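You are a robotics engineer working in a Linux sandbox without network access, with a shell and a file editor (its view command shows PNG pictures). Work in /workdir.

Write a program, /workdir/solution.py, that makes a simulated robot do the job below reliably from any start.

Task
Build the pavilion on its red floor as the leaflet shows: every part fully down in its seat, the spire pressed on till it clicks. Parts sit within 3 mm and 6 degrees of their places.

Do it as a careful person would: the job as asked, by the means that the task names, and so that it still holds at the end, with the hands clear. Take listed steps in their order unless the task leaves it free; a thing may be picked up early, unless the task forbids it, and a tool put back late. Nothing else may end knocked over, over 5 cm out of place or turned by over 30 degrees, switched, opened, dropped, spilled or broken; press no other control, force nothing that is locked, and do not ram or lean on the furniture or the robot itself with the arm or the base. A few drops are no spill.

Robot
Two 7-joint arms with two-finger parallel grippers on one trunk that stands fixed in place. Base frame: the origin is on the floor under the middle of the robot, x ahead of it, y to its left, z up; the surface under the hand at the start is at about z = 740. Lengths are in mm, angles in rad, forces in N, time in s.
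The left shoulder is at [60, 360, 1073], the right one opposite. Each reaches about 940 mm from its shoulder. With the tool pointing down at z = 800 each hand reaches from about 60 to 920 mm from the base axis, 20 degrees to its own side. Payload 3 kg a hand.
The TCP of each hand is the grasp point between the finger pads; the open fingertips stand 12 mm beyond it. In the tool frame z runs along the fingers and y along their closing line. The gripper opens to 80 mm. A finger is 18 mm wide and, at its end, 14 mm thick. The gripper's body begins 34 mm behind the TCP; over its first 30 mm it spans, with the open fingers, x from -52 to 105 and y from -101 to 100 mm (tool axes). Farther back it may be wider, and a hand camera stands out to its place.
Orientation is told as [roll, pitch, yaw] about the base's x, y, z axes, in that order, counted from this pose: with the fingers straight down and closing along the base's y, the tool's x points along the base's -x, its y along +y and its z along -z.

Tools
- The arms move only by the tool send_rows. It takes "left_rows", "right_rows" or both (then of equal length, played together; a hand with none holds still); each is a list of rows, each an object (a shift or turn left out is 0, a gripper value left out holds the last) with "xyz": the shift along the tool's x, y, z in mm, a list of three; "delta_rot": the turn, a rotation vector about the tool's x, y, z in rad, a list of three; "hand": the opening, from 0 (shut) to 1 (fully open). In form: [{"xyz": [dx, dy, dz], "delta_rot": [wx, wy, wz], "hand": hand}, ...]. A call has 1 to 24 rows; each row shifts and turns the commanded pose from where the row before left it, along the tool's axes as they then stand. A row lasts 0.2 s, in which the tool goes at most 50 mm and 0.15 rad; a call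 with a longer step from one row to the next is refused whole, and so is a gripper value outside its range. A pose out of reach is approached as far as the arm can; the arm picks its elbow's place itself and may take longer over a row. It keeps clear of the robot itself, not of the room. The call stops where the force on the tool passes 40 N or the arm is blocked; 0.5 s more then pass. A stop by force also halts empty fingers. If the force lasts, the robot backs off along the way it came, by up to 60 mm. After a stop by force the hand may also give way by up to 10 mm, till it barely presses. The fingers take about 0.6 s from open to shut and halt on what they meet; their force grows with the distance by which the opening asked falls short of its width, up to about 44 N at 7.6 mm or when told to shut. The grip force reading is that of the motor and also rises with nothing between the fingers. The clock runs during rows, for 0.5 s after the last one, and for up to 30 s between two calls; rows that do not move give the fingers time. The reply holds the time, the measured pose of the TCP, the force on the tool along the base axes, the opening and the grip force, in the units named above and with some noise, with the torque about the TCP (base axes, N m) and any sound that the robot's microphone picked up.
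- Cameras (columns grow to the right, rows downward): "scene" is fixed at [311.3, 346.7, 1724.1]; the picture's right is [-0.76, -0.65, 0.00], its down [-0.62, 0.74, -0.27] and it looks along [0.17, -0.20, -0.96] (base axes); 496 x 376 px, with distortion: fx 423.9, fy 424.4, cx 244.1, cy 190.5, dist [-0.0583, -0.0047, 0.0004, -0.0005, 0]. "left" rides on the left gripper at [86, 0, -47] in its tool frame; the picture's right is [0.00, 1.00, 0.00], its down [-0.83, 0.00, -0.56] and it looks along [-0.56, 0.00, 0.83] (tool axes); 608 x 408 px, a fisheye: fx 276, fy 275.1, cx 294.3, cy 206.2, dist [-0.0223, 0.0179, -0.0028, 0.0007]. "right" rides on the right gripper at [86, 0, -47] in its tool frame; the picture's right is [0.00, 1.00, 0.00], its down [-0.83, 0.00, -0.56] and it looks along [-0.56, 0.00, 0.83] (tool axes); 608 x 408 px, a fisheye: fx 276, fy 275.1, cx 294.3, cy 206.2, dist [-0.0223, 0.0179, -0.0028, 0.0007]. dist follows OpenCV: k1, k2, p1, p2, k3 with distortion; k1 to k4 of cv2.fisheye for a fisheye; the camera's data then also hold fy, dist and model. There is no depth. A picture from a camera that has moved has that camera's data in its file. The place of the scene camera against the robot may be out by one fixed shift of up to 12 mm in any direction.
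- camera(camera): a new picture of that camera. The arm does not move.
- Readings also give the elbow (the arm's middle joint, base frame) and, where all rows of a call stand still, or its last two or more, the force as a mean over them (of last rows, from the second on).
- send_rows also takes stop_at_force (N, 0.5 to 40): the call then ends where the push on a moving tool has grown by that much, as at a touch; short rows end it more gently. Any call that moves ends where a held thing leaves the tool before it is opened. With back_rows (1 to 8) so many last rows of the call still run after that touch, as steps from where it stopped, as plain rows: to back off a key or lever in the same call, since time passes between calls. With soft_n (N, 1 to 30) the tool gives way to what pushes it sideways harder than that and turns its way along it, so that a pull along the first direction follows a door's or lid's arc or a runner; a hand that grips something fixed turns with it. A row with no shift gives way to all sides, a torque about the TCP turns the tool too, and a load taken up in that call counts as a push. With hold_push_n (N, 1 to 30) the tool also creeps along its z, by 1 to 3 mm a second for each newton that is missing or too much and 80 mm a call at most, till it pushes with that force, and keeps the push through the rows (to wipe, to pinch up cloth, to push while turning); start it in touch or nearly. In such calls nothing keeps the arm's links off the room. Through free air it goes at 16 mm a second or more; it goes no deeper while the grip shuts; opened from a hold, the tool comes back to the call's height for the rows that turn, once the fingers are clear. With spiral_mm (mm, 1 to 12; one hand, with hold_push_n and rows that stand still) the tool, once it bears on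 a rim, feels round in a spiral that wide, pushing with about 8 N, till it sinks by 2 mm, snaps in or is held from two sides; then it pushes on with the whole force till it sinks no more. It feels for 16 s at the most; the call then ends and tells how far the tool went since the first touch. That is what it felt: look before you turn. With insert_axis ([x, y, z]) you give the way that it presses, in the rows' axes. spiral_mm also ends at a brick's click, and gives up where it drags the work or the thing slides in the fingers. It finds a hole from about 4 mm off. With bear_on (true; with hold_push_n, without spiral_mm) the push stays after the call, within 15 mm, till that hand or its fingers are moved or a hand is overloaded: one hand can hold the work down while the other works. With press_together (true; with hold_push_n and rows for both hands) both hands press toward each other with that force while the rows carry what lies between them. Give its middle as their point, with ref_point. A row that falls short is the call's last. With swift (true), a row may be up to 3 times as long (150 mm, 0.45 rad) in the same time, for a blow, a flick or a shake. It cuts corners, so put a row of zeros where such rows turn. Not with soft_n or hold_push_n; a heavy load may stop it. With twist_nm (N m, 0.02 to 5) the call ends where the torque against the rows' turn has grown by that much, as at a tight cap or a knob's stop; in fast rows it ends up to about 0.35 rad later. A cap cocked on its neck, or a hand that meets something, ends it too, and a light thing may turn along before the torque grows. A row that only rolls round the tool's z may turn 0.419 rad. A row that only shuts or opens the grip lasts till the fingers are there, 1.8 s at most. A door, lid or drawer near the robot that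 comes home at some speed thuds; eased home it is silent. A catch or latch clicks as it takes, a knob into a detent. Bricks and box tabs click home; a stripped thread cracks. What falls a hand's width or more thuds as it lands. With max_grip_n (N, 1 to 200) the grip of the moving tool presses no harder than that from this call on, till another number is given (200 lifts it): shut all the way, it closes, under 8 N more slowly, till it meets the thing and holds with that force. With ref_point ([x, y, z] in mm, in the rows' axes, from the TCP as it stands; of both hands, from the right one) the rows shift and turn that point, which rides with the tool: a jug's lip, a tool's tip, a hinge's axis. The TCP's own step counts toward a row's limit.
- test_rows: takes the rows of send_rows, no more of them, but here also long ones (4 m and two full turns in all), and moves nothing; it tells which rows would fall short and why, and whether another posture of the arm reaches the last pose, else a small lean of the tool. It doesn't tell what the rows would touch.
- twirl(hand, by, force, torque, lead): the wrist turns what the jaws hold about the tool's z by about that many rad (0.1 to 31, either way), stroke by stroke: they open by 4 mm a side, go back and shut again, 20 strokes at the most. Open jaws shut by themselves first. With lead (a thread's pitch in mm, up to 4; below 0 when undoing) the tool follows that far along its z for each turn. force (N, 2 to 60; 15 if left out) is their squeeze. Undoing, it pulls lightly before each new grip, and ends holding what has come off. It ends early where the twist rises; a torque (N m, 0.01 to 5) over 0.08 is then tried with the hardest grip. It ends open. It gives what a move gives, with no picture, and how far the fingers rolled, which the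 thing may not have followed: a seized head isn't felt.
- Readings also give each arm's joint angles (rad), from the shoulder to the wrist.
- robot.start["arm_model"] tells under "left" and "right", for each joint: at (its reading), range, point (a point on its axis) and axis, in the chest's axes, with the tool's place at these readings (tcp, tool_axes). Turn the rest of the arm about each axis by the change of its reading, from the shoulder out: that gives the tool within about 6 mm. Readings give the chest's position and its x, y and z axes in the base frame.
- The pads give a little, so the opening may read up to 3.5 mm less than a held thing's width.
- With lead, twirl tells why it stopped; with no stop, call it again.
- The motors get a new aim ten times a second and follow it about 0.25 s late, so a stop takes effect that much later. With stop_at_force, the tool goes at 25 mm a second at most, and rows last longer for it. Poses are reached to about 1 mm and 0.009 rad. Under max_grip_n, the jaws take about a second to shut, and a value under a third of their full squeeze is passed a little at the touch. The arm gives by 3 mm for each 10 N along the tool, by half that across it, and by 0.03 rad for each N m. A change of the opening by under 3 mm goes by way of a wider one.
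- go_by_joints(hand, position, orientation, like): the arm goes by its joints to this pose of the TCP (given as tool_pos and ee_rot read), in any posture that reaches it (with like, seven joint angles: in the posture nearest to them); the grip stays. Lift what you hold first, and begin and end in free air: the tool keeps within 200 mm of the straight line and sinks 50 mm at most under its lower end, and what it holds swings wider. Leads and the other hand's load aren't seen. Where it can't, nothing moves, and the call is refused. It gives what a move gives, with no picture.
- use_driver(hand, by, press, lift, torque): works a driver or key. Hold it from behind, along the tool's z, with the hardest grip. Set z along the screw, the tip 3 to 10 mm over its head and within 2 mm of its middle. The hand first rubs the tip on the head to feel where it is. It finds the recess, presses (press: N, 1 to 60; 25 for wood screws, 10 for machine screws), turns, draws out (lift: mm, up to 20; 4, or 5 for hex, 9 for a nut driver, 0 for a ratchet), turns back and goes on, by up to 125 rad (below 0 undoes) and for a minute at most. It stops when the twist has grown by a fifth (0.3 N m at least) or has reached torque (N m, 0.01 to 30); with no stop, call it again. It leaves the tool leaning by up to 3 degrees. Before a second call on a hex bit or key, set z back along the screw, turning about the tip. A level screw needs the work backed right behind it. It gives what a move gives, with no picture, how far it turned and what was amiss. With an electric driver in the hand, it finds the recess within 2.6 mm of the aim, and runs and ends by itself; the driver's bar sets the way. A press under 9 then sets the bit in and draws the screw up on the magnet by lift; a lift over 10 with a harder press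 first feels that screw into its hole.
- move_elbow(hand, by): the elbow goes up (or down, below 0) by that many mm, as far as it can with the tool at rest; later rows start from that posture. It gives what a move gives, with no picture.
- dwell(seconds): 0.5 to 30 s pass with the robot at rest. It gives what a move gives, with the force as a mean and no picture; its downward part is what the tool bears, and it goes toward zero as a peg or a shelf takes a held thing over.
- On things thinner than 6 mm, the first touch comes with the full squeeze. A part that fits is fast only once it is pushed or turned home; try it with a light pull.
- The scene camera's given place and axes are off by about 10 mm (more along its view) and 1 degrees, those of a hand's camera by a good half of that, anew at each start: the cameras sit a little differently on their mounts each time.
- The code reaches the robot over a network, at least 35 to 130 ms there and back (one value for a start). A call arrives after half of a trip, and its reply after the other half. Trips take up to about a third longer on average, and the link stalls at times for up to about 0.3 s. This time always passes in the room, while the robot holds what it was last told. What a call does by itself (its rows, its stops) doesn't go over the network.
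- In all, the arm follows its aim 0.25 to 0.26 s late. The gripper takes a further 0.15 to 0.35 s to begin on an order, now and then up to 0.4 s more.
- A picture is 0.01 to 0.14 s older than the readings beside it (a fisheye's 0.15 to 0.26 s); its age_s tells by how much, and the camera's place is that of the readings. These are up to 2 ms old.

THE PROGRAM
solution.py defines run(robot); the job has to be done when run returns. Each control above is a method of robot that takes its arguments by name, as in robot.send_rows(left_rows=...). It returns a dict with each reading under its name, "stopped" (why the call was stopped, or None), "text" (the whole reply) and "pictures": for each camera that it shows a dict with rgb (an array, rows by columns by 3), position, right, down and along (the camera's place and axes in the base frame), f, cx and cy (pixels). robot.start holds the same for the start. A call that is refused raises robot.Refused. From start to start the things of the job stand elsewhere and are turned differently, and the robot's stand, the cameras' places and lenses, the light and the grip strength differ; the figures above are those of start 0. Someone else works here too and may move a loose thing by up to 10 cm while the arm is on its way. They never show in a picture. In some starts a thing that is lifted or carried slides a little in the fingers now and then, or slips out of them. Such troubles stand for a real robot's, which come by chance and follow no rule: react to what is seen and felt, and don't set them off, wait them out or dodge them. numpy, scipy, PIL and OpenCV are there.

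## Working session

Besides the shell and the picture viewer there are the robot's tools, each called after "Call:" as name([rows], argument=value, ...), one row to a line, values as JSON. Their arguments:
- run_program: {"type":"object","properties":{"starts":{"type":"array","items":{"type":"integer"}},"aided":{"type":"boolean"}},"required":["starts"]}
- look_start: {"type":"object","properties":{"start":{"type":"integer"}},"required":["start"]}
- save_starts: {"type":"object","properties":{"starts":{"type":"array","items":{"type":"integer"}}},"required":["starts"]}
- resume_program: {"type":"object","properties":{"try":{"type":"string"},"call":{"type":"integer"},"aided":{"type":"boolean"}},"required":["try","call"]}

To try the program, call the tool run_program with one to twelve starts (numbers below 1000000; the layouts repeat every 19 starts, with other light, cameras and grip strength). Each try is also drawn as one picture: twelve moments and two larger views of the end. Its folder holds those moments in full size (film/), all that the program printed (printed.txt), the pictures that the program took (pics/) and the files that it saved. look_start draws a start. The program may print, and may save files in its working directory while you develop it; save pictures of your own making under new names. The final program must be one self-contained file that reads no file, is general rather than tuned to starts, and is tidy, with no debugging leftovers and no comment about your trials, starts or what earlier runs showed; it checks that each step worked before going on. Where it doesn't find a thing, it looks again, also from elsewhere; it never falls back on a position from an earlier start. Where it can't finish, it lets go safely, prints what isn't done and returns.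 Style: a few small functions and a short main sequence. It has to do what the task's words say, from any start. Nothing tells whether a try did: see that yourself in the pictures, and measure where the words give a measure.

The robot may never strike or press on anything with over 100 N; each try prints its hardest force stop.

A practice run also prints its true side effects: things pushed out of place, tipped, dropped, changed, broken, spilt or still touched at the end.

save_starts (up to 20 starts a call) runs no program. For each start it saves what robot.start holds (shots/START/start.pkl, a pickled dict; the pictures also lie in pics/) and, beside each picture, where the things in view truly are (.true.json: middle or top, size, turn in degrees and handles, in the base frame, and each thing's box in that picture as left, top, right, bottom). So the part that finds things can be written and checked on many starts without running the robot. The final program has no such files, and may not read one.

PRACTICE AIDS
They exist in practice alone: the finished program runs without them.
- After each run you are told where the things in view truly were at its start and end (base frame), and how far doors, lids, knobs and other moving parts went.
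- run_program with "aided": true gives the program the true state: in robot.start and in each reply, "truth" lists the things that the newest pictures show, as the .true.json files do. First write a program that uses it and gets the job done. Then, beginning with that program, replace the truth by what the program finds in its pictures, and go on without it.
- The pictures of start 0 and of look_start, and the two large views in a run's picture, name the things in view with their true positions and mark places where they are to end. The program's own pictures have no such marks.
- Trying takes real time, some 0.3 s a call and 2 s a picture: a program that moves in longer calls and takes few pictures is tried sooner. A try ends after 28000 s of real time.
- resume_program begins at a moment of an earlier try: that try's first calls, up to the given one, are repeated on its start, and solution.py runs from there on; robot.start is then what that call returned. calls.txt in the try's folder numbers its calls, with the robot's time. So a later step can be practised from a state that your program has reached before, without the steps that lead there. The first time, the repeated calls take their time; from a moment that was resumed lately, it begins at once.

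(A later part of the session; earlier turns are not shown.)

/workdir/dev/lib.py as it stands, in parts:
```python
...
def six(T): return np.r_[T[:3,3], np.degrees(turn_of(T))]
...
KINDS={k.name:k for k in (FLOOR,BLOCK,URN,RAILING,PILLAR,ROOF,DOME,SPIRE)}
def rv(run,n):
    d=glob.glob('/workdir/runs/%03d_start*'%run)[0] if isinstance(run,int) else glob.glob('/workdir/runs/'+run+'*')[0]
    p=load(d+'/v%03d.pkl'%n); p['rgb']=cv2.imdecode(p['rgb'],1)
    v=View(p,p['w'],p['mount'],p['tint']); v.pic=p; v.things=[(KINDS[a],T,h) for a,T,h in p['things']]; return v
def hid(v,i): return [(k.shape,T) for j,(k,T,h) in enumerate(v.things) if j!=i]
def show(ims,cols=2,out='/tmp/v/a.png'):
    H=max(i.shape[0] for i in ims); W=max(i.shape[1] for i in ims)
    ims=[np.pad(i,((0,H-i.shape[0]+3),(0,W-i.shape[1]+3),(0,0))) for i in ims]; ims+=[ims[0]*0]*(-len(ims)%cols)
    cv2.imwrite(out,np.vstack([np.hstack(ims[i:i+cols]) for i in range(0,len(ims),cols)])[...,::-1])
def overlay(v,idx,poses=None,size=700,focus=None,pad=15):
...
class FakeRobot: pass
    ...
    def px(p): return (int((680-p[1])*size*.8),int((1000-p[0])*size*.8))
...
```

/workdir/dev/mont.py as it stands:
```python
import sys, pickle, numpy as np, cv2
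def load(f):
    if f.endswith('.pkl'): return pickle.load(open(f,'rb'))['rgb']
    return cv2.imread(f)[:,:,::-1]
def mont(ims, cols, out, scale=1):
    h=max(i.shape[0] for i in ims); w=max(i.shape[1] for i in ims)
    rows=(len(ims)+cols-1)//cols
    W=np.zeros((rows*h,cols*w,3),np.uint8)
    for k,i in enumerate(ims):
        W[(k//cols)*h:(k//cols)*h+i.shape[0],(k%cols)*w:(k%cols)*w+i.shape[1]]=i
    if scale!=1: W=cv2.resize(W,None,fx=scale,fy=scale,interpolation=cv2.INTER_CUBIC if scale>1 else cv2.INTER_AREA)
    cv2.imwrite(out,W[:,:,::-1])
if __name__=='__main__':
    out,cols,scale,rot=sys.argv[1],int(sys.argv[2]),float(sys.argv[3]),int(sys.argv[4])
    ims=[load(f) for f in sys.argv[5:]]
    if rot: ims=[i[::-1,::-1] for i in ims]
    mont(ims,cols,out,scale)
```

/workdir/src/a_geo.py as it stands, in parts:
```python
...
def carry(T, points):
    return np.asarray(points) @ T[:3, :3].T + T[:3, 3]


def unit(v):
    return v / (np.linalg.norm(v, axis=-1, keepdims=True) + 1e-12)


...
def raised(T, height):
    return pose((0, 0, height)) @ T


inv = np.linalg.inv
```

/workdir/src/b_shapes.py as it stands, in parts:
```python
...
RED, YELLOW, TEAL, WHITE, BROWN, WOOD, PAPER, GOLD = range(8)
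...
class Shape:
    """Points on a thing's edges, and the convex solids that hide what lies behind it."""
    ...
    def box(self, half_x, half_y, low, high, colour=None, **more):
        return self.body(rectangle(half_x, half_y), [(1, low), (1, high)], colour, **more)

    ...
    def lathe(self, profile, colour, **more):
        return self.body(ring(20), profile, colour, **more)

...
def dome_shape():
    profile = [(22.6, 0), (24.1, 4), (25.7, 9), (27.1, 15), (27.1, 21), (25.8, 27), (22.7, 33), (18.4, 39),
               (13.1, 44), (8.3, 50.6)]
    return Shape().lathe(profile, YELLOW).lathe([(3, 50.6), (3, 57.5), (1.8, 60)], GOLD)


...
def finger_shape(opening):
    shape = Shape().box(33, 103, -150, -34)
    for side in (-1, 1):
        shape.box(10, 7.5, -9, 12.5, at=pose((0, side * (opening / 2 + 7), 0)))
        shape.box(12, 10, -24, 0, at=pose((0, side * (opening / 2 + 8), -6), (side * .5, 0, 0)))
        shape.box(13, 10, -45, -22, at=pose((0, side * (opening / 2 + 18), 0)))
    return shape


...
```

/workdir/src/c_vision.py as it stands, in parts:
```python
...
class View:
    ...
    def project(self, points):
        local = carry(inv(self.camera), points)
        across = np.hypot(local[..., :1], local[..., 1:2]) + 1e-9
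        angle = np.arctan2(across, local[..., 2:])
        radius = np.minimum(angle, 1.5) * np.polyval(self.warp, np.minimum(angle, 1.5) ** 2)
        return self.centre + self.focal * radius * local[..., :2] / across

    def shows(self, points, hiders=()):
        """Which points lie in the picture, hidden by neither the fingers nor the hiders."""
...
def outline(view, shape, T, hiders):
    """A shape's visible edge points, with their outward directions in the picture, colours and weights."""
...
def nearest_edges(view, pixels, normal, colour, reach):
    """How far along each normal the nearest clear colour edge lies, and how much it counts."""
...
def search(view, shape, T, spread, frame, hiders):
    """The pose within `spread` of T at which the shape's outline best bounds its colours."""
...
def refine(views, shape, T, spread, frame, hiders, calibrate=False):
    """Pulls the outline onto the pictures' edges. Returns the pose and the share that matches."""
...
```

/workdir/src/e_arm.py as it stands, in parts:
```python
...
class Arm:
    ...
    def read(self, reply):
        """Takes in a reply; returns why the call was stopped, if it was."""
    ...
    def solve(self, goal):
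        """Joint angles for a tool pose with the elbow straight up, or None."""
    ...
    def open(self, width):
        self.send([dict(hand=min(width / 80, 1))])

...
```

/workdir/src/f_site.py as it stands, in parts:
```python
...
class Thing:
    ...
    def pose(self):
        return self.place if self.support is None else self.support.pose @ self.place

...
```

```bash
cd /workdir/runs; echo == 36; awk '/GRIP dome/{f=1} f' 021_start36/log.txt | grep -v swing | sed 's/stopped in row.*\[\] F/stop F/' | cut -c1-120 | head -60; echo == 27; awk '/GRIP spire/{f=1} f' 021_start27/log.txt | grep -v swing | sed 's/stopped in row.*\[\] F/stop F/'| cut -c1-150 | head -8
```

```text
== 36
 412 GRIP dome at [501.7 226.9 738.4] h 21 yaw,pitch [-120.    34.4]
 420   v83 spot dome 0.84 d [-0.6  0.5  0.   0.   0.   0. ] [501.  227.4 738.4]
 423   v84 spot dome 0.80 d [-0.2  0.1  0.   0.   0.   0. ] [500.8 227.5 738.4]
 428   v85 spot dome 0.78 d [0.1 0.1 0.  0.  0.  0. ] [500.8 227.6 738.4]
 432   closed 51.6 [-0.6 -0.6 -0.4]
 432   v86 spot dome 0.68 d [0.1 0.3 0.  0.  0.  0. ] [501.  227.9 738.4]
 432   v86 held dome 0.75 [-0.1 -0.5 -1.4] [ 0.6 -3.2  2.3]
 436   v87 held dome 0.80 [ 1.8 -0.7  1.4] [0.6 7.  2.9]
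 441   v88 held dome 0.86 [ 0.7 -0.2  0.4] [-0.2  2.5  1.6]
 441   v88 spot roof 0.93 d [0.  0.1 0.  0.  0.  0. ] [676.  244.5 866.4]
 441   misfit 0.35 35.0 0.048 [0.  0.3]
 444   v89 held dome 0.94 [0.7 1.5 0.2] [-2.2  2.5 -6.1]
 444   v89 spot roof 0.94 d [-0.2 -0.   0.   0.   0.  -0. ] [675.8 244.5 866.4]
 444   misfit 1.66 10.7 0.084 [0.3 1.6]
 446   v90 held dome 0.96 [-0.1  0.3  0.2] [-0.1  0.1 -1.4]
 446   v90 spot roof 0.94 d [ 0.2  0.   0.   0.   0.  -0.1] [676.1 244.5 866.4]
 446   misfit 0.76 1.1 0.018 [-0.3  0.7]
 449   PROBE F [-0.1  0.4 -0.2] [-0.2 -0.4  1.1]
 451   REPLY stop F [-0.1  0.   0.4] w 51.6
 451   misfit 0.56 3.7 0.003 [0.5 0.3]
 452   v91 held dome 0.94 [0.1 0.5 0. ] [ 0.5  0.3 -5.2]
 452   v91 spot roof 0.93 d [-0.7 -0.1  0.   0.   0.  -0. ] [675.4 244.4 866.4]
 452   misfit 0.59 -0.2 0.024 [-0.5 -0.3]
 454   PROBE F [ 0.4 -0.2 -0.6] [ 1.4  0.1 -0.7]
 457   REPLY stop F [ 0.2 -0.1  0.4] w 51.6
 457   misfit 1.41 3.7 0.009 [ 1.3 -0.1]
 458   v92 held dome 0.95 [-0.  0.  0.] [ 0.8 -0.1 -1.5]
 458   v92 spot roof 0.92 d [0.2 0.1 0.  0.  0.  0. ] [675.6 244.5 866.4]
 458   misfit 1.92 -0.0 0.004 [-1.3  1.2]
 460   PROBE F [0.1 0.2 0. ] [0.9 0.  0.2]
 463   REPLY stop F [-0.1  0.6  1.8] w 51.6
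 463   misfit 2.25 3.8 0.003 [ 2.1 -0.3]
 464   v93 held dome 0.94 [-0.  0. -0.] [ 0.7 -0.1 -1.3]
 464   v93 spot roof 0.92 d [-0.2  0.2  0.   0.   0.  -0.1] [675.4 244.7 866.4]
 464   misfit 0.65 -1.3 0.006 [ 0.3 -0.6]
 466   PROBE F [0.9 1.2 3.3] [ 1.6 -0.3 -2.6]
 467   v94 held dome 0.94 [ 0. -0. -0.] [ 0.9 -0.1 -1.4]
 467   v94 spot roof 0.92 d [0.  0.3 0.  0.  0.  0.1] [675.4 245.  866.4]
 467   misfit 1.25 0.7 0.008 [-0.8  0.8]
 470   PROBE F [-0.3  0.   0.4] [ 0.6  0.4 -0. ]
 472   REPLY stop F [-0.6 -0.4  2. ] w 51.6
 472   misfit 1.41 4.0 0.006 [1.  0.9]
 473   v95 held dome 0.92 [ 0.1  0.2 -0.1] [-0.3  0.  -1. ]
 473   v95 spot roof 0.90 d [-0.2  0.1  0.   0.   0.  -0.1] [675.2 245.1 866.4]
 473   misfit 1.58 -0.9 0.010 [-1.   1.1]
 476   PROBE F [-0.7 -0.1  2.6] [ 1.2 -0.6 -2.5]
 477   REPLY stop F [0.3 0.5 0. ] w 51.6
 477   misfit 1.12 11.8 0.014 [ 0.5 -1. ]
 478   v96 held dome 0.93 [ 0.1  0.3 -0.1] [-0.3  0.  -1.3]
 478   v96 spot roof 0.92 d [-0.1 -0.2  0.   0.   0.  -0.1] [675.1 244.9 866.4]
 478   misfit 0.98 0.0 0.017 [-0.2 -1. ]
 481   PROBE F [ 0.9 -1.1 -0.3] [ 0.7  0.3 -0.3]
 483   REPLY stop F [ 0.6 -0.7  0. ] w 51.6
 483   misfit 2.58 4.1 0.001 [2.3 0.7]
 484   v97 held dome 0.90 [0.  0.2 0. ] [-0.3  0.2 -0.8]
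 484   v97 spot roof 0.92 d [ 0.1 -0.1  0.   0.   0.   0. ] [675.2 244.8 866.4]
 484   misfit 1.43 -0.5 0.004 [ 1.1 -0.7]
 486   PROBE F [ 0.1 -0.3  5.6] [ 1.6 -0.2 -3. ]
 487 TROUBLE the dome does not go into its seat
 503 find floor True [676.2 244.6 738.4|0.0 0.0 22.0]
== 27
 491 GRIP spire at [622.6 114.4 738.9] h 15 yaw,pitch [135.  -22.9]
 503   v101 spot spire 0.99 d [0.1 0.1 0.  0.  0.  0. ] [622.6 114.5 738.9]
 506   v102 spot spire 0.80 d [-0.5  0.1  0.   0.   0.   0. ] [622.1 114.6 738.9]
 510   REPLY stop F [0.2 0.4 0.2] w 38.3
 510 TROUBLE the hand met something on its way down to the spire
 532 find floor True [552.0 231.2 738.9|0.0 0.0 86.7]
 532 find block True [523.7 463.4 739.8|0.1 0.0 -78.0]
 532 find spire True [622.8 114.3 738.9|0.0 0.0 0.0]
```

```bash
cd /workdir/runs; sed -n 214,290p 021_start25/log.txt | grep -v swing | sed 's/stopped in row.*\[\] F/stop F/' | cut -c1-110; cd ..; cat > /tmp/s.py <<'E'
exec(open('/workdir/dev/lib.py').read())
ims=[]
for n in (85,86,87,89,91,97):
    v=rv('021_start36',n); ims.append(overlay(v,[4,3] if n>88 else [4],size=480,focus=0,pad=55))
show(ims,3)
E
python3 /tmp/s.py
```

```text
 303 GRIP pillar at [762.2 374.3 747.3] h 97 yaw,pitch [168.1  -0. ]
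 316   v62 spot pillar 0.76 d [0.  0.5 0.  0.  0.  0.6] [762.2 374.9 747.3]
 319   v63 spot pillar 0.86 d [-0.3  0.1  0.   0.   0.  -0.8] [761.9 375.  747.3]
 323   v64 spot pillar 0.97 d [ 0.2  0.2  0.   0.   0.  -0.5] [762.1 375.2 747.3]
 327   closed 17.9 [ 0.6  0.6 -0.5]
 327   v65 spot pillar 0.96 d [0.2 0.3 0.  0.  0.  0.5] [762.3 375.4 747.3]
 327   v65 held pillar 0.96 [ 0.3  0.3 -0.2] [-0.3  0.  -0.1]
 331   v66 held pillar 0.73 [2.  0.2 1.3] [-0.1  2.3 -0.1]
 333   v67 held pillar 0.70 [ 0.7 -0.1 -0.1] [ 0.   0.2 -0. ]
 333   v67 spot floor 0.95 d [-0.3 -0.3  0.  -0.  -0.   0.1] [633.  155.1 738.9]
 333   misfit 0.36 35.2 0.007 [ 0.2 -0.2]
 336   v68 held pillar 0.75 [ 1.  -0.1 -0.4] [ 0.   0.1 -0.1]
 336   v68 spot floor 0.90 d [-0. -0.  0. -0.  0.  0.] [632.9 155.  738.9]
 336   misfit 0.38 10.8 0.007 [-0.3 -0.1]
 338   v69 held pillar 0.71 [ 1.1 -0.  -0.3] [-0.1  0.3 -0. ]
 338   v69 spot floor 0.89 d [-0.2  0.   0.  -0.  -0.  -0.1] [632.7 155.  738.9]
 338   misfit 1.78 1.3 0.007 [ 1.4 -1.1]
 341   PROBE F [ 1.1  1.  10.2] [ 1.8  0.6 -5.7]
 342   v70 held pillar 0.72 [-1.7 -0.6 -0.3] [ 0.3 -1.2 -0.2]
 342   v70 spot floor 0.91 d [-1.2  0.   0.  -0.  -0.  -0.2] [631.5 155.  738.9]
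 342   misfit 0.64 0.7 0.018 [ 0.5 -0.4]
 344   PROBE F [-0.1 -0.1 11.1] [ 2.   0.4 -5.9]
 345   v71 held pillar 0.70 [-1.4 -0.1 -0.1] [ 0.  -0.8  0.1]
 345   v71 spot floor 0.89 d [-1.1 -0.4  0.  -0.  -0.   0. ] [630.4 154.7 738.9]
 345   misfit 0.19 0.7 0.014 [-0.  -0.2]
 347   PROBE F [ 0.1  0.7 10.7] [ 0.1 -0.2 -6. ]
 348   v72 held pillar 0.74 [-1.   0.   0.1] [-0.  -0.5  0.1]
 348   v72 spot floor 0.90 d [-0.9  0.1  0.   0.  -0.  -0.1] [629.5 154.8 738.9]
 348   misfit 0.83 0.6 0.014 [ 0.8 -0.2]
 350   PROBE F [ 0.6  0.8 12. ] [ 0.5  0.2 -5.7]
 351   v73 held pillar 0.71 [-1.4 -0.   0.1] [ 0.  -0.7  0.1]
 351   v73 spot floor 0.90 d [-1.7  0.4  0.   0.   0.  -0.1] [627.8 155.2 738.9]
 351   misfit 0.44 0.2 0.027 [-0.4 -0.1]
 354   PROBE F [ 0.5  0.3 10.1] [-0.3  0.3 -5.7]
 355   v74 held pillar 0.71 [-0.9 -0.1  0.1] [ 0.1 -0.3 -0.1]
 355   v74 spot floor 0.87 d [ 0.3 -0.2  0.   0.   0.  -0. ] [628.1 155.  738.9]
 355   misfit 0.86 0.2 0.006 [-0.6  0.6]
 357   PROBE F [-0.1  0.2 11.3] [ 0.8  1.  -5.7]
 358   v75 held pillar 0.72 [-1.6 -0.  -0.2] [ 0.  -1.   0.4]
 358   v75 spot floor 0.89 d [-0.9  0.1  0.  -0.   0.  -0.1] [627.2 155.1 738.9]
 358   misfit 0.83 0.4 0.021 [-0.8 -0.2]
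 360   PROBE F [-0.2  0.1 10.2] [ 2.1  0.9 -5.7]
 361   v76 held pillar 0.80 [-2.3  0.2 -0.1] [-0.1 -1.2 -0.2]
 361   v76 spot floor 0.90 d [ 1.3 -0.9  0.  -0.   0.   0.3] [628.4 154.2 738.9]
 361   misfit 0.54 0.1 0.019 [-0.5 -0.1]
 364   PROBE F [ 0.6  0.8 13.9] [ 2.   0.1 -5.6]
 364 TROUBLE the pillar does not go into its seat
 382 find floor True [627.5 154.0 738.9|0.2 -0.0 87.9]
 382 find block True [647.7 361.7 738.8|-0.0 -0.0 -101.8]
 382 find roof True [745.3 -24.2 738.8|0.0 0.0 76.9]
 382 find dome True [472.0 93.0 738.8|0.0 0.0 -0.1]
 382 find spire True [586.0 -2.7 738.8|0.0 0.0 -0.0]
 393   v81 held pillar 0.93 [-3.2  0.4  2.5] [-0.3 -2.6 -0.3]
 393   v81 spot floor 0.96 d [-0.   0.1  0.   0.  -0.   0.2] [627.4 154.2 738.9]
 393   misfit 3.12 32.3 0.045 [-3.   0.8]
 396   v82 held pillar 0.93 [ 0.1  0.  -0.1] [ 0.  -0.  -0.1]
 396   v82 spot floor 0.90 d [ 0.  -0.1  0.   0.  -0.   0. ] [627.5 154.1 738.9]
 396   misfit 0.77 9.8 0.006 [-0.1  0.8]
 397   v83 held pillar 0.91 [ 0.1 -0.  -0. ] [0. 0. 0.]
 397   v83 spot floor 0.90 d [-0.2  0.3  0.   0.  -0.  -0. ] [627.3 154.3 738.9]
 397   misfit 0.94 0.7 0.006 [0.2 0.9]
 400   PROBE F [ 0.2 -0.3 -0.4] [ 0.4 -0.1  0.6]
 402   REPLY stop F [0.1 0.  0.3] w 17.8
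 402   misfit 1.24 1.0 0.007 [ 0.8 -0.9]
 406   v84 spot pillar 0.83 d [ 0.   1.   0.   0.   0.  -0.4] [677.6 101.6 751.7]
 406   misfit 0.96 -0.0 0.007 [-0. -1.]
```

View /tmp/v/a.png

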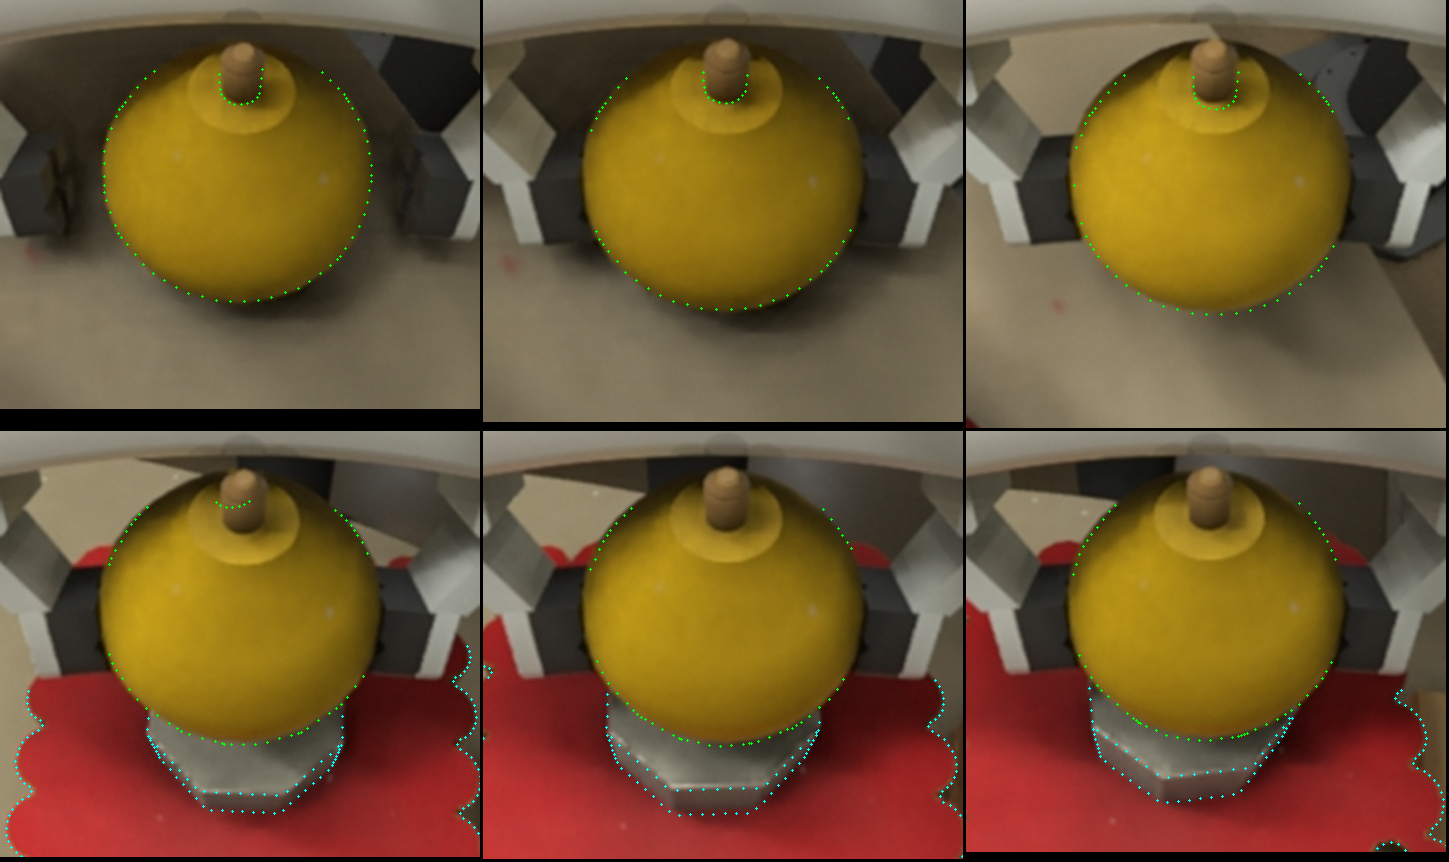

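```bash
cd /workdir; cat > /tmp/s.py <<'E'
exec(open('/workdir/dev/lib.py').read())
ims=[]
for n in (65,66,67,69,76,82):
    v=rv('021_start25',n); i=11 if 1 else 0
    i=[j for j,t in enumerate(rv('021_start25',66).things) if t[2]][0]
    im=v.pic['rgb'][:, 200:400]; s=2.3
    im=cv2.resize(im,None,fx=s,fy=s,interpolation=cv2.INTER_CUBIC)
    k,T,h=v.things[i]
    for u in (v.project(carry(T,outline(v,k.shape,T,hid(v,i))[0]))-(200,0)+.5)*s-.5: cv2.circle(im,tuple(np.round(u).astype(int)),1,(0,255,0),-1)
    ims.append(im[::-1,::-1][:600])
show(ims,3)
E
python3 /tmp/s.py
```

```text
(no output)
```

View /tmp/v/a.png

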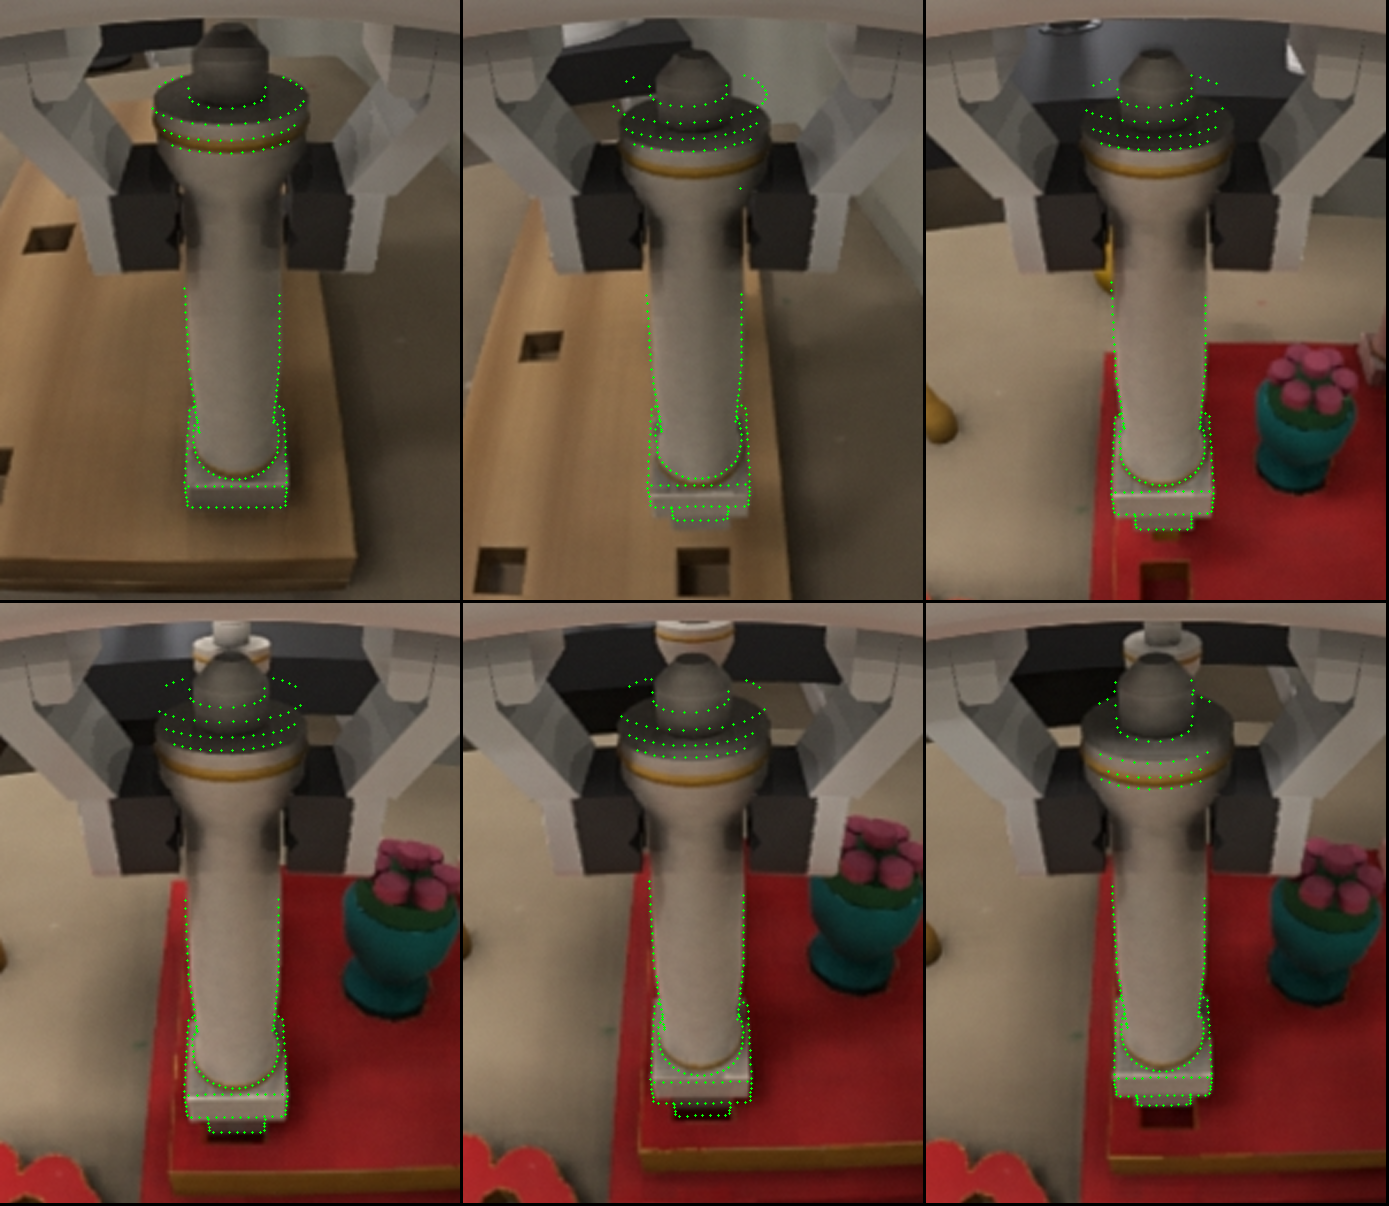

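```bash
cd /workdir; python3 - <<'E'
def sub(f,a,b):
    s=open(f).read(); assert s.count(a)==1,(f,a); open(f,'w').write(s.replace(a,b))
sub('src/b_shapes.py','shape = Shape().box(33, 103, -150, -34)','shape = Shape().box(15, 103, -150, -36).box(33, 103, -150, -44)')
E
cat > /tmp/s.py <<'E'
exec(open('/workdir/dev/lib.py').read())
ims=[]
for r,n in (('021_start36',86),('021_start25',65),('021_start24',16),('021_start19',30)):
    v=rv(r,n); im=v.pic['rgb'].copy()
    u,w=np.meshgrid(np.arange(608),np.arange(408)); d=(np.dstack([u,w])-v.centre)/v.focal; rad=np.linalg.norm(d,axis=2,keepdims=True)+1e-9
    th=rad.copy()
    for _ in range(5): th=rad/np.polyval(v.warp,th**2)
    P=carry(v.camera,400*np.dstack([d/rad*np.sin(th),np.cos(th)])).reshape(-1,3)
    m=v.shows(P).reshape(408,608).astype(np.uint8)
    im[cv2.morphologyEx(m,cv2.MORPH_GRADIENT,np.ones((2,2)))>0]=(0,255,0); ims.append(im[::-1,::-1]); print(six(v.mount))
show(ims,2)
E
python3 /tmp/s.py
```

```text
[  0.9   -0.66 -10.45  -0.34   0.09   0.12]
[-1.81  0.12 -9.2  -0.02  0.04  0.2 ]
[ 2.1  -1.76  7.41  0.2   0.25 -0.67]
[-1.91 -3.32 12.93  0.58  0.03  0.05]
```

View /tmp/v/a.png

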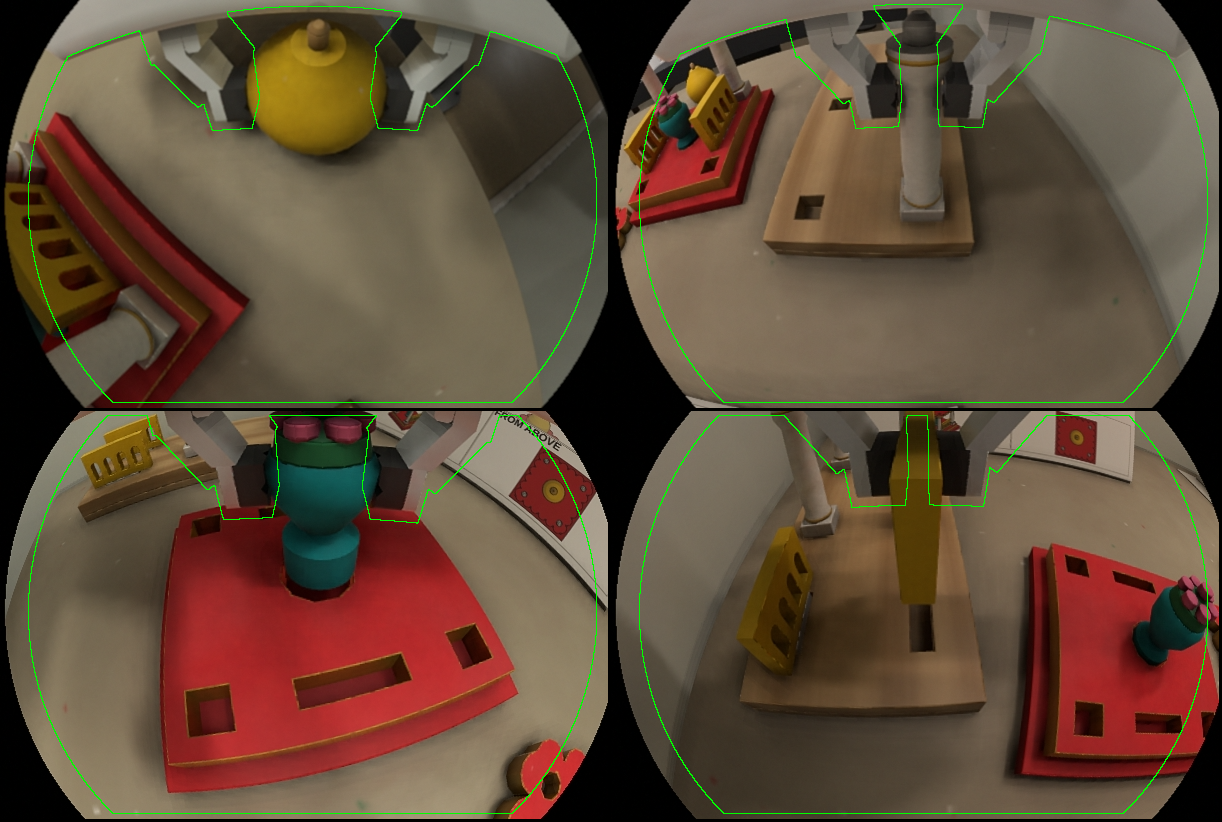

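```bash
cd /workdir; python3 - <<'E'
def sub(f,a,b):
    s=open(f).read(); assert s.count(a)==1,(f,a); open(f,'w').write(s.replace(a,b))
sub('src/b_shapes.py','return Shape().lathe(profile, YELLOW).lathe(','return Shape().lathe(profile, YELLOW, creases=(9,)).lathe(')
E
cat > dev/t21.py <<'E'
exec(open('/workdir/dev/lib.py').read())
import re
STILL=(.15,.15,.15,.001,.001,.001); SLIDE=(2,.3,2,.003,.05,.003)
for run in sys.argv[1:]:
    log=open(glob.glob('/workdir/runs/'+run+'*')[0]+'/log.txt').read()
    held=[(int(a),b) for a,b in re.findall(r'v(\d+) held (\w+)',log)]; out=[]
    for n,name in held:
        v=rv(run,n); idx=[j for j,t in enumerate(v.things) if t[2]]
        if not idx:
            w=rv(run,n+1); i=[j for j,t in enumerate(w.things) if t[2]][0]; kind=v.things[i][0]; P=w.pic['state']['things'][i][1]
            T,f=refine([v],kind.shape,v.tool@P,(1,1,1,.01,.01,.01),v.tool,hid(v,i)); seen=inv(v.tool)@T; first=seen
            out.append('\n%s v%d %.2f:'%(name[:3],n,f)); continue
        T=v.tool@seen; H=hid(v,i)
        _,f0=refine([v],kind.shape,T,STILL,v.tool,H)
        gs=[raised(T,-d) for d in (0,3,6,10,-3)]+[search(v,kind.shape,T,np.array(sp),v.tool,H) for sp in ((4,0,5,0,.08,0),(10,0,15,0,.35,0))]
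        B,f1=max((refine([v],kind.shape,g,SLIDE,v.tool,H) for g in gs),key=lambda f:f[1])
        d=six(inv(v.tool)@B@inv(seen))
        if f1>f0+.08:
            out.append('[v%d %.2f>%.2f %.1f %.1f %.1f°]'%(n,f0,f1,d[0],d[2],d[4]))
            if f1>f0+.15: seen=inv(v.tool)@B
        else: out.append('%d'%(100*f0))
    print(run,' '.join(out))
E
export OMP_NUM_THREADS=1 OPENBLAS_NUM_THREADS=1; (python3 dev/t21.py 021_start25 021_start19 020 > /tmp/o1 2>&1 &  python3 dev/t21.py 021_start36 021_start24 021_start27 > /tmp/o2 2>&1; wait); cat /tmp/o1 /tmp/o2
```

```text
021_start25 
urn v12 0.94: 97 93 100 96 
rai v29 0.87: 94 95 92 90 
rai v38 0.93: 92 100 97 98 
pil v47 0.86: 86 86 83 85 
pil v56 0.96: 85 83 85 85 
pil v65 0.96: [v66 0.54>0.93 -0.1 4.4 0.2°] 91 91 92 [v70 0.76>0.96 0.3 -0.3 -1.1°] [v71 0.79>0.94 -0.0 -0.1 -0.7°] 94 [v73 0.79>0.94 0.2 -0.2 -0.8°] [v74 0.78>0.93 0.2 -0.3 -1.2°] 85 81 [v81 0.73>0.91 0.1 -0.4 -2.2°] 90 90 
pil v88 0.90: 85 81 82 83 
roo v97 0.90: 84 89 88 86 
dom v106 0.67: 69 67 [v109 0.64>0.74 -0.4 -0.1 9.5°] 67 
spi v115 0.92: [v116 0.86>0.96 1.4 -1.3 0.7°]
021_start19 
urn v12 0.82: 88 83 81 88 
rai v29 0.97: 96 93 93 93 93 
rai v39 0.91: 93 100 100 100 
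pil v48 0.90: 91 87 88 87 
pil v57 0.91: 92 85 86 87 
pil v66 0.94: 90 89 90 89 
pil v75 0.95: 90 84 85 85 
roo v84 0.91: 93 90 90 91 
dom v93 1.00: 97 100 92 94 
spi v102 0.91: [v103 0.69>1.00 4.1 -0.9 3.6°] 100 100 100
020 
urn v12 0.92: 95 93 91 90 
rai v21 1.00: 95 95 100 100 
rai v30 1.00: 95 94 92 94 
pil v39 0.93: 93 86 84 83 
pil v48 0.90: 87 87 86 87 
pil v57 0.95: 92 90 88 89 
pil v66 0.95: 90 85 85 85 
roo v75 0.87: 81 89 87 87 
dom v84 0.84: [v85 0.79>0.87 -0.2 -0.1 3.4°] 73 [v87 0.72>0.84 -0.1 -0.2 3.1°] [v88 0.72>0.86 0.2 -0.6 3.5°] 
spi v93 0.93: 93 97 97 95
021_start36 
urn v12 0.89: 98 100 100 91 
rai v21 0.99: 93 94 94 92 94 94 
rai v32 0.94: 94 94 93 93 
pil v41 0.94: 86 89 88 86 
pil v50 0.86: 84 81 84 84 
pil v59 0.94: 83 88 88 89 
pil v68 0.95: 85 86 85 84 
roo v77 0.89: 87 89 89 90 
dom v86 0.61: 63 64 60 60 59 63 63 62 62 62 63 67 65 63 [v105 0.58>0.66 -0.2 -0.4 5.3°] [v106 0.59>0.69 -0.7 0.1 6.2°] [v107 0.61>0.71 -0.7 0.1 6.2°] 61 60 61 66 61 59 62 60 61 59 61 60 58 58 64 63 64 65 67 65 65 64 66 64 60 60 60 60 61 61 62 61 59 57
021_start24 
urn v12 0.88: 91 88 89 86 
rai v29 0.93: 91 93 93 91 
rai v38 0.93: 92 98 100 100 
pil v47 0.91: 88 88 91 88 86 
pil v57 0.95: 90 86 83 86 
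pil v66 0.96: 90 90 91 92 93 
pil v76 0.92: 91 85 89 86 
roo v85 0.91: 85 92 89 89 
dom v94 0.82: 82 80 80 78 
spi v103 0.89: 92 94 92 92
021_start27 
urn v12 0.90: 91 88 91 89 
rai v29 0.97: 95 97 100 95 97 97 
rai v40 0.94: 94 98 100 99 
pil v49 0.95: 89 86 81 82 83 
pil v59 0.94: 90 86 86 83 
pil v68 0.95: 91 92 93 91 
pil v77 0.96: 85 86 88 90 
roo v86 0.88: 85 87 88 89 
dom v95 0.64: 72 69 65 68
```

```bash
cd /workdir; cat >> dev/lib.py <<'E'
def resid(v,i,T,size=480,pad=25):
    k=v.things[i][0]; pts,nrm,col,sz=outline(v,k.shape,T,hid(v,i)); px=v.project(carry(T,pts)); off,st=nearest_edges(v,px,nrm,col,4)
    im=v.pic['rgb']; H,W=im.shape[:2]; lo=np.maximum(px.min(0)-pad,0).astype(int); hi=np.minimum(px.max(0)+pad,[W,H]).astype(int); s=size/(hi-lo).max()
    im=cv2.resize(im[lo[1]:hi[1],lo[0]:hi[0]],None,fx=s,fy=s,interpolation=cv2.INTER_CUBIC); im=(255*(im/255.)**.7).astype(np.uint8)
    for p,n,o,w in zip(px,nrm,off,st):
        a=tuple(np.round((p-lo+.5)*s-.5).astype(int)); b=tuple(np.round((p+n*o-lo+.5)*s-.5).astype(int))
        if w>.25: cv2.line(im,a,b,(255,0,255),1)
        cv2.circle(im,a,1,(0,255,0) if w>.25 else (0,0,255),-1)
    return np.ascontiguousarray(im[::-1,::-1])
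E
cat > /tmp/s.py <<'E'
exec(open('/workdir/dev/lib.py').read())
ims=[]
for r,n,i in (('021_start36',86,4),('021_start25',106,4),('020',84,4),('021_start19',93,4),('021_start19',102,5),('021_start19',103,5)):
    v=rv(r,n); k,T,h=v.things[i]
    if n==103: T=v.tool@inv(rv(r,102).tool)@T0
    else: T,f=refine([v],k.shape,T,(1,1,1,.01,.01,.01),v.tool,hid(v,i))
    T0=T; ims.append(resid(v,i,T))
show(ims,3)
E
python3 /tmp/s.py
```

```text
(no output)
```

View /tmp/v/a.png

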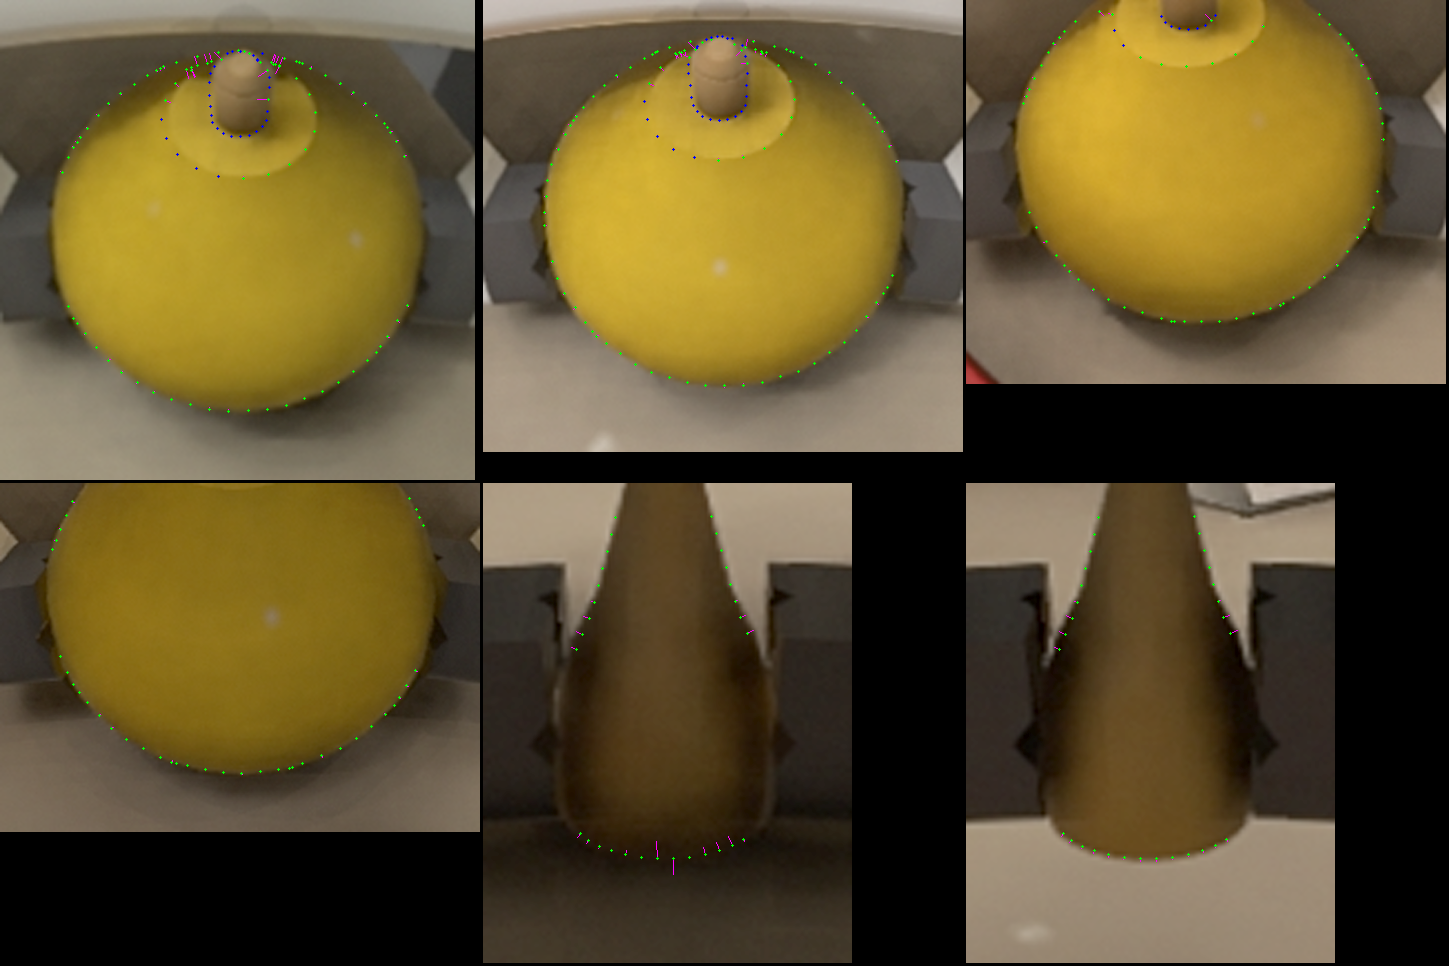

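```bash
cd /workdir; python3 - <<'E'
def sub(f,a,b):
    s=open(f).read(); assert s.count(a)==1,(f,a); open(f,'w').write(s.replace(a,b))
sub('src/b_shapes.py','(1.8, 60)], GOLD)','(1.8, 60)], WHITE)')
E
cat > dev/t22.py <<'E'
exec(open('/workdir/dev/lib.py').read())
import re
name=sys.argv[1]; idx=dict(urn=2,dome=4,spire=5)[name]
prof=dict(spire=[(8.2,0),(8.8,3),(8.9,6),(8.7,9),(8,12),(6.8,15),(5.5,18),(4.4,22),(2.9,28),(.8,36)],
 urn=[(13.4,0),(14.7,1.5),(14.7,18.5),(9.1,24),(13.5,32),(17.6,40),(18.2,46),(17.6,52),(14,55.5)],
 dome=[(22.6, 0), (24.1, 4), (25.7, 9), (27.1, 15), (27.1, 21), (25.8, 27), (22.7, 33), (18.4, 39),(13.1, 44), (8.3, 50.6)])[name]
prof=np.array(prof,float); col=KINDS[name].colour
def mk(p): return Shape(1.5).lathe(p,col)
groups=[]
for run in ('020','021_start19','021_start24','021_start25','021_start27','021_start36'):
    log=open(glob.glob('/workdir/runs/'+run+'*')[0]+'/log.txt').read()
    m=re.search(r'v(\d+) held '+name,log)
    if not m: continue
    n=int(m[1]); vs=[rv(run,k) for k in (n-3,n-2,n-1)]
    groups.append([vs,rv(run,n).things[idx][1],(1,1,0,0,0,0)])
    if name!='dome':
        vs=[rv(run,k) for k in (n+1,n+2,n+3) if os.path.exists(glob.glob('/workdir/runs/'+run+'*')[0]+'/v%03d.pkl'%k)]
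        P=vs[0].pic['state']['things'][idx][1]
        for v in vs[:2]:
            if v.things[idx][2]: groups.append([[v],v.tool@P,(.3,.3,.1,0,0,0)])
for it in range(6):
    sh=mk(prof); A=[];b=[];W=[]; fits=[]
    for gi,g in enumerate(groups):
        vs,T,sp=g
        T2,f=refine(vs,sh,T,sp,T,hid(vs[0],idx)) if sp[2]==0 else refine(vs,sh,T,(0,0,0,0,0,1e-9),T,hid(vs[0],idx)); g[1]=T2; fits.append(f)
        for v in vs:
            pts,nrm,c,sz=outline(v,sh,T2,hid(v,idx)); px=v.project(carry(T2,pts)); off,st=nearest_edges(v,px,nrm,c,3)
            rad=unit(pts*[1,1,0]); d=((v.project(carry(T2,pts+.1*rad))-px)*nrm).sum(1)*10
            B=np.array([np.interp(pts[:,2],prof[:,1],e) for e in np.eye(len(prof))]).T*d[:,None]
            J=np.zeros((len(pts),2*len(groups)))
            for a in range(2): J[:,2*gi+a]=((v.project(carry(T2,pts+.1*np.eye(3)[a]))-px)*nrm).sum(1)*10
            A.append(np.c_[B,J]); b.append(off); W.append(st*sz/(1+off**2))
    A,b,W=np.vstack(A),np.concatenate(b),np.concatenate(W)
    reg=np.r_[np.ones(len(prof))*2,np.ravel([[1,1] if g[2][2]==0 else [100,100] for g in groups])]
    x=np.linalg.solve((A.T*W)@A+np.diag(reg),(A.T*W)@b); prof[:,0]+=x[:len(prof)]
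    for gi,g in enumerate(groups):
        if g[2][2]==0: g[1]=g[1]@pose((*x[len(prof)+2*gi:][:2],0))
    print(it,prof[:,0],np.round(fits,2))
E
export OMP_NUM_THREADS=1 OPENBLAS_NUM_THREADS=1; python3 dev/t22.py spire | sed -n '1p;6p'; python3 dev/t22.py urn | sed -n '1p;6p'; python3 dev/t22.py dome | sed -n '1p;6p'
```

```text
0 [8.17 8.77 8.77 8.67 8.23 7.33 5.85 4.49 3.07 1.04] [0.95 0.84 0.84 0.99 0.62 0.63 0.95 0.92 0.86 0.93 0.82 0.  ]
5 [8.16 8.8  8.67 8.63 8.26 7.41 6.1  4.51 3.12 1.1 ] [0.97 0.95 1.   1.   0.62 0.6  0.99 1.   1.   1.   0.95 0.  ]
0 [13.4  14.73 14.99  8.77 13.63 17.68 18.19 17.61 13.97] [0.76 0.85 0.85 0.72 0.84 0.77 0.77 0.77 0.78 0.76 0.81 0.81 0.77 0.71 0.69 0.75 0.75 0.75]
5 [13.4  14.75 15.03  8.44 13.69 17.77 18.24 17.6  13.94] [0.76 0.85 0.84 0.73 0.86 0.81 0.76 0.76 0.76 0.76 0.83 0.83 0.76 0.7  0.73 0.77 0.75 0.74]
0 [22.6  24.1  26.11 27.31 27.29 26.04 22.89 18.5  12.77  7.98] [0.98 0.96 0.98 0.94 0.92 0.94]
5 [22.6  24.1  26.28 27.38 27.34 26.09 22.92 18.57 12.64  7.69] [1.   1.   1.   0.95 0.95 0.95]
```

```bash
cd /workdir; cat > /tmp/s.py <<'E'
exec(open('/workdir/dev/lib.py').read())
ims=[]
for r,n,i in (('021_start36',9,2),('021_start36',10,2),('021_start36',11,2),('021_start36',13,2),('021_start25',14,2),('021_start32',19,2)):
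    v=rv(r,n); k,T,h=v.things[i]
    if not h: T,f=refine([v],k.shape,T,(1,1,0,0,0,0),T,hid(v,i)); print(f)
    ims.append(resid(v,i,T,pad=30))
show(ims,3)
E
python3 /tmp/s.py
```

```text
0.8509761544850588
0.9133853662388495
0.85
0.6565762590627567
```

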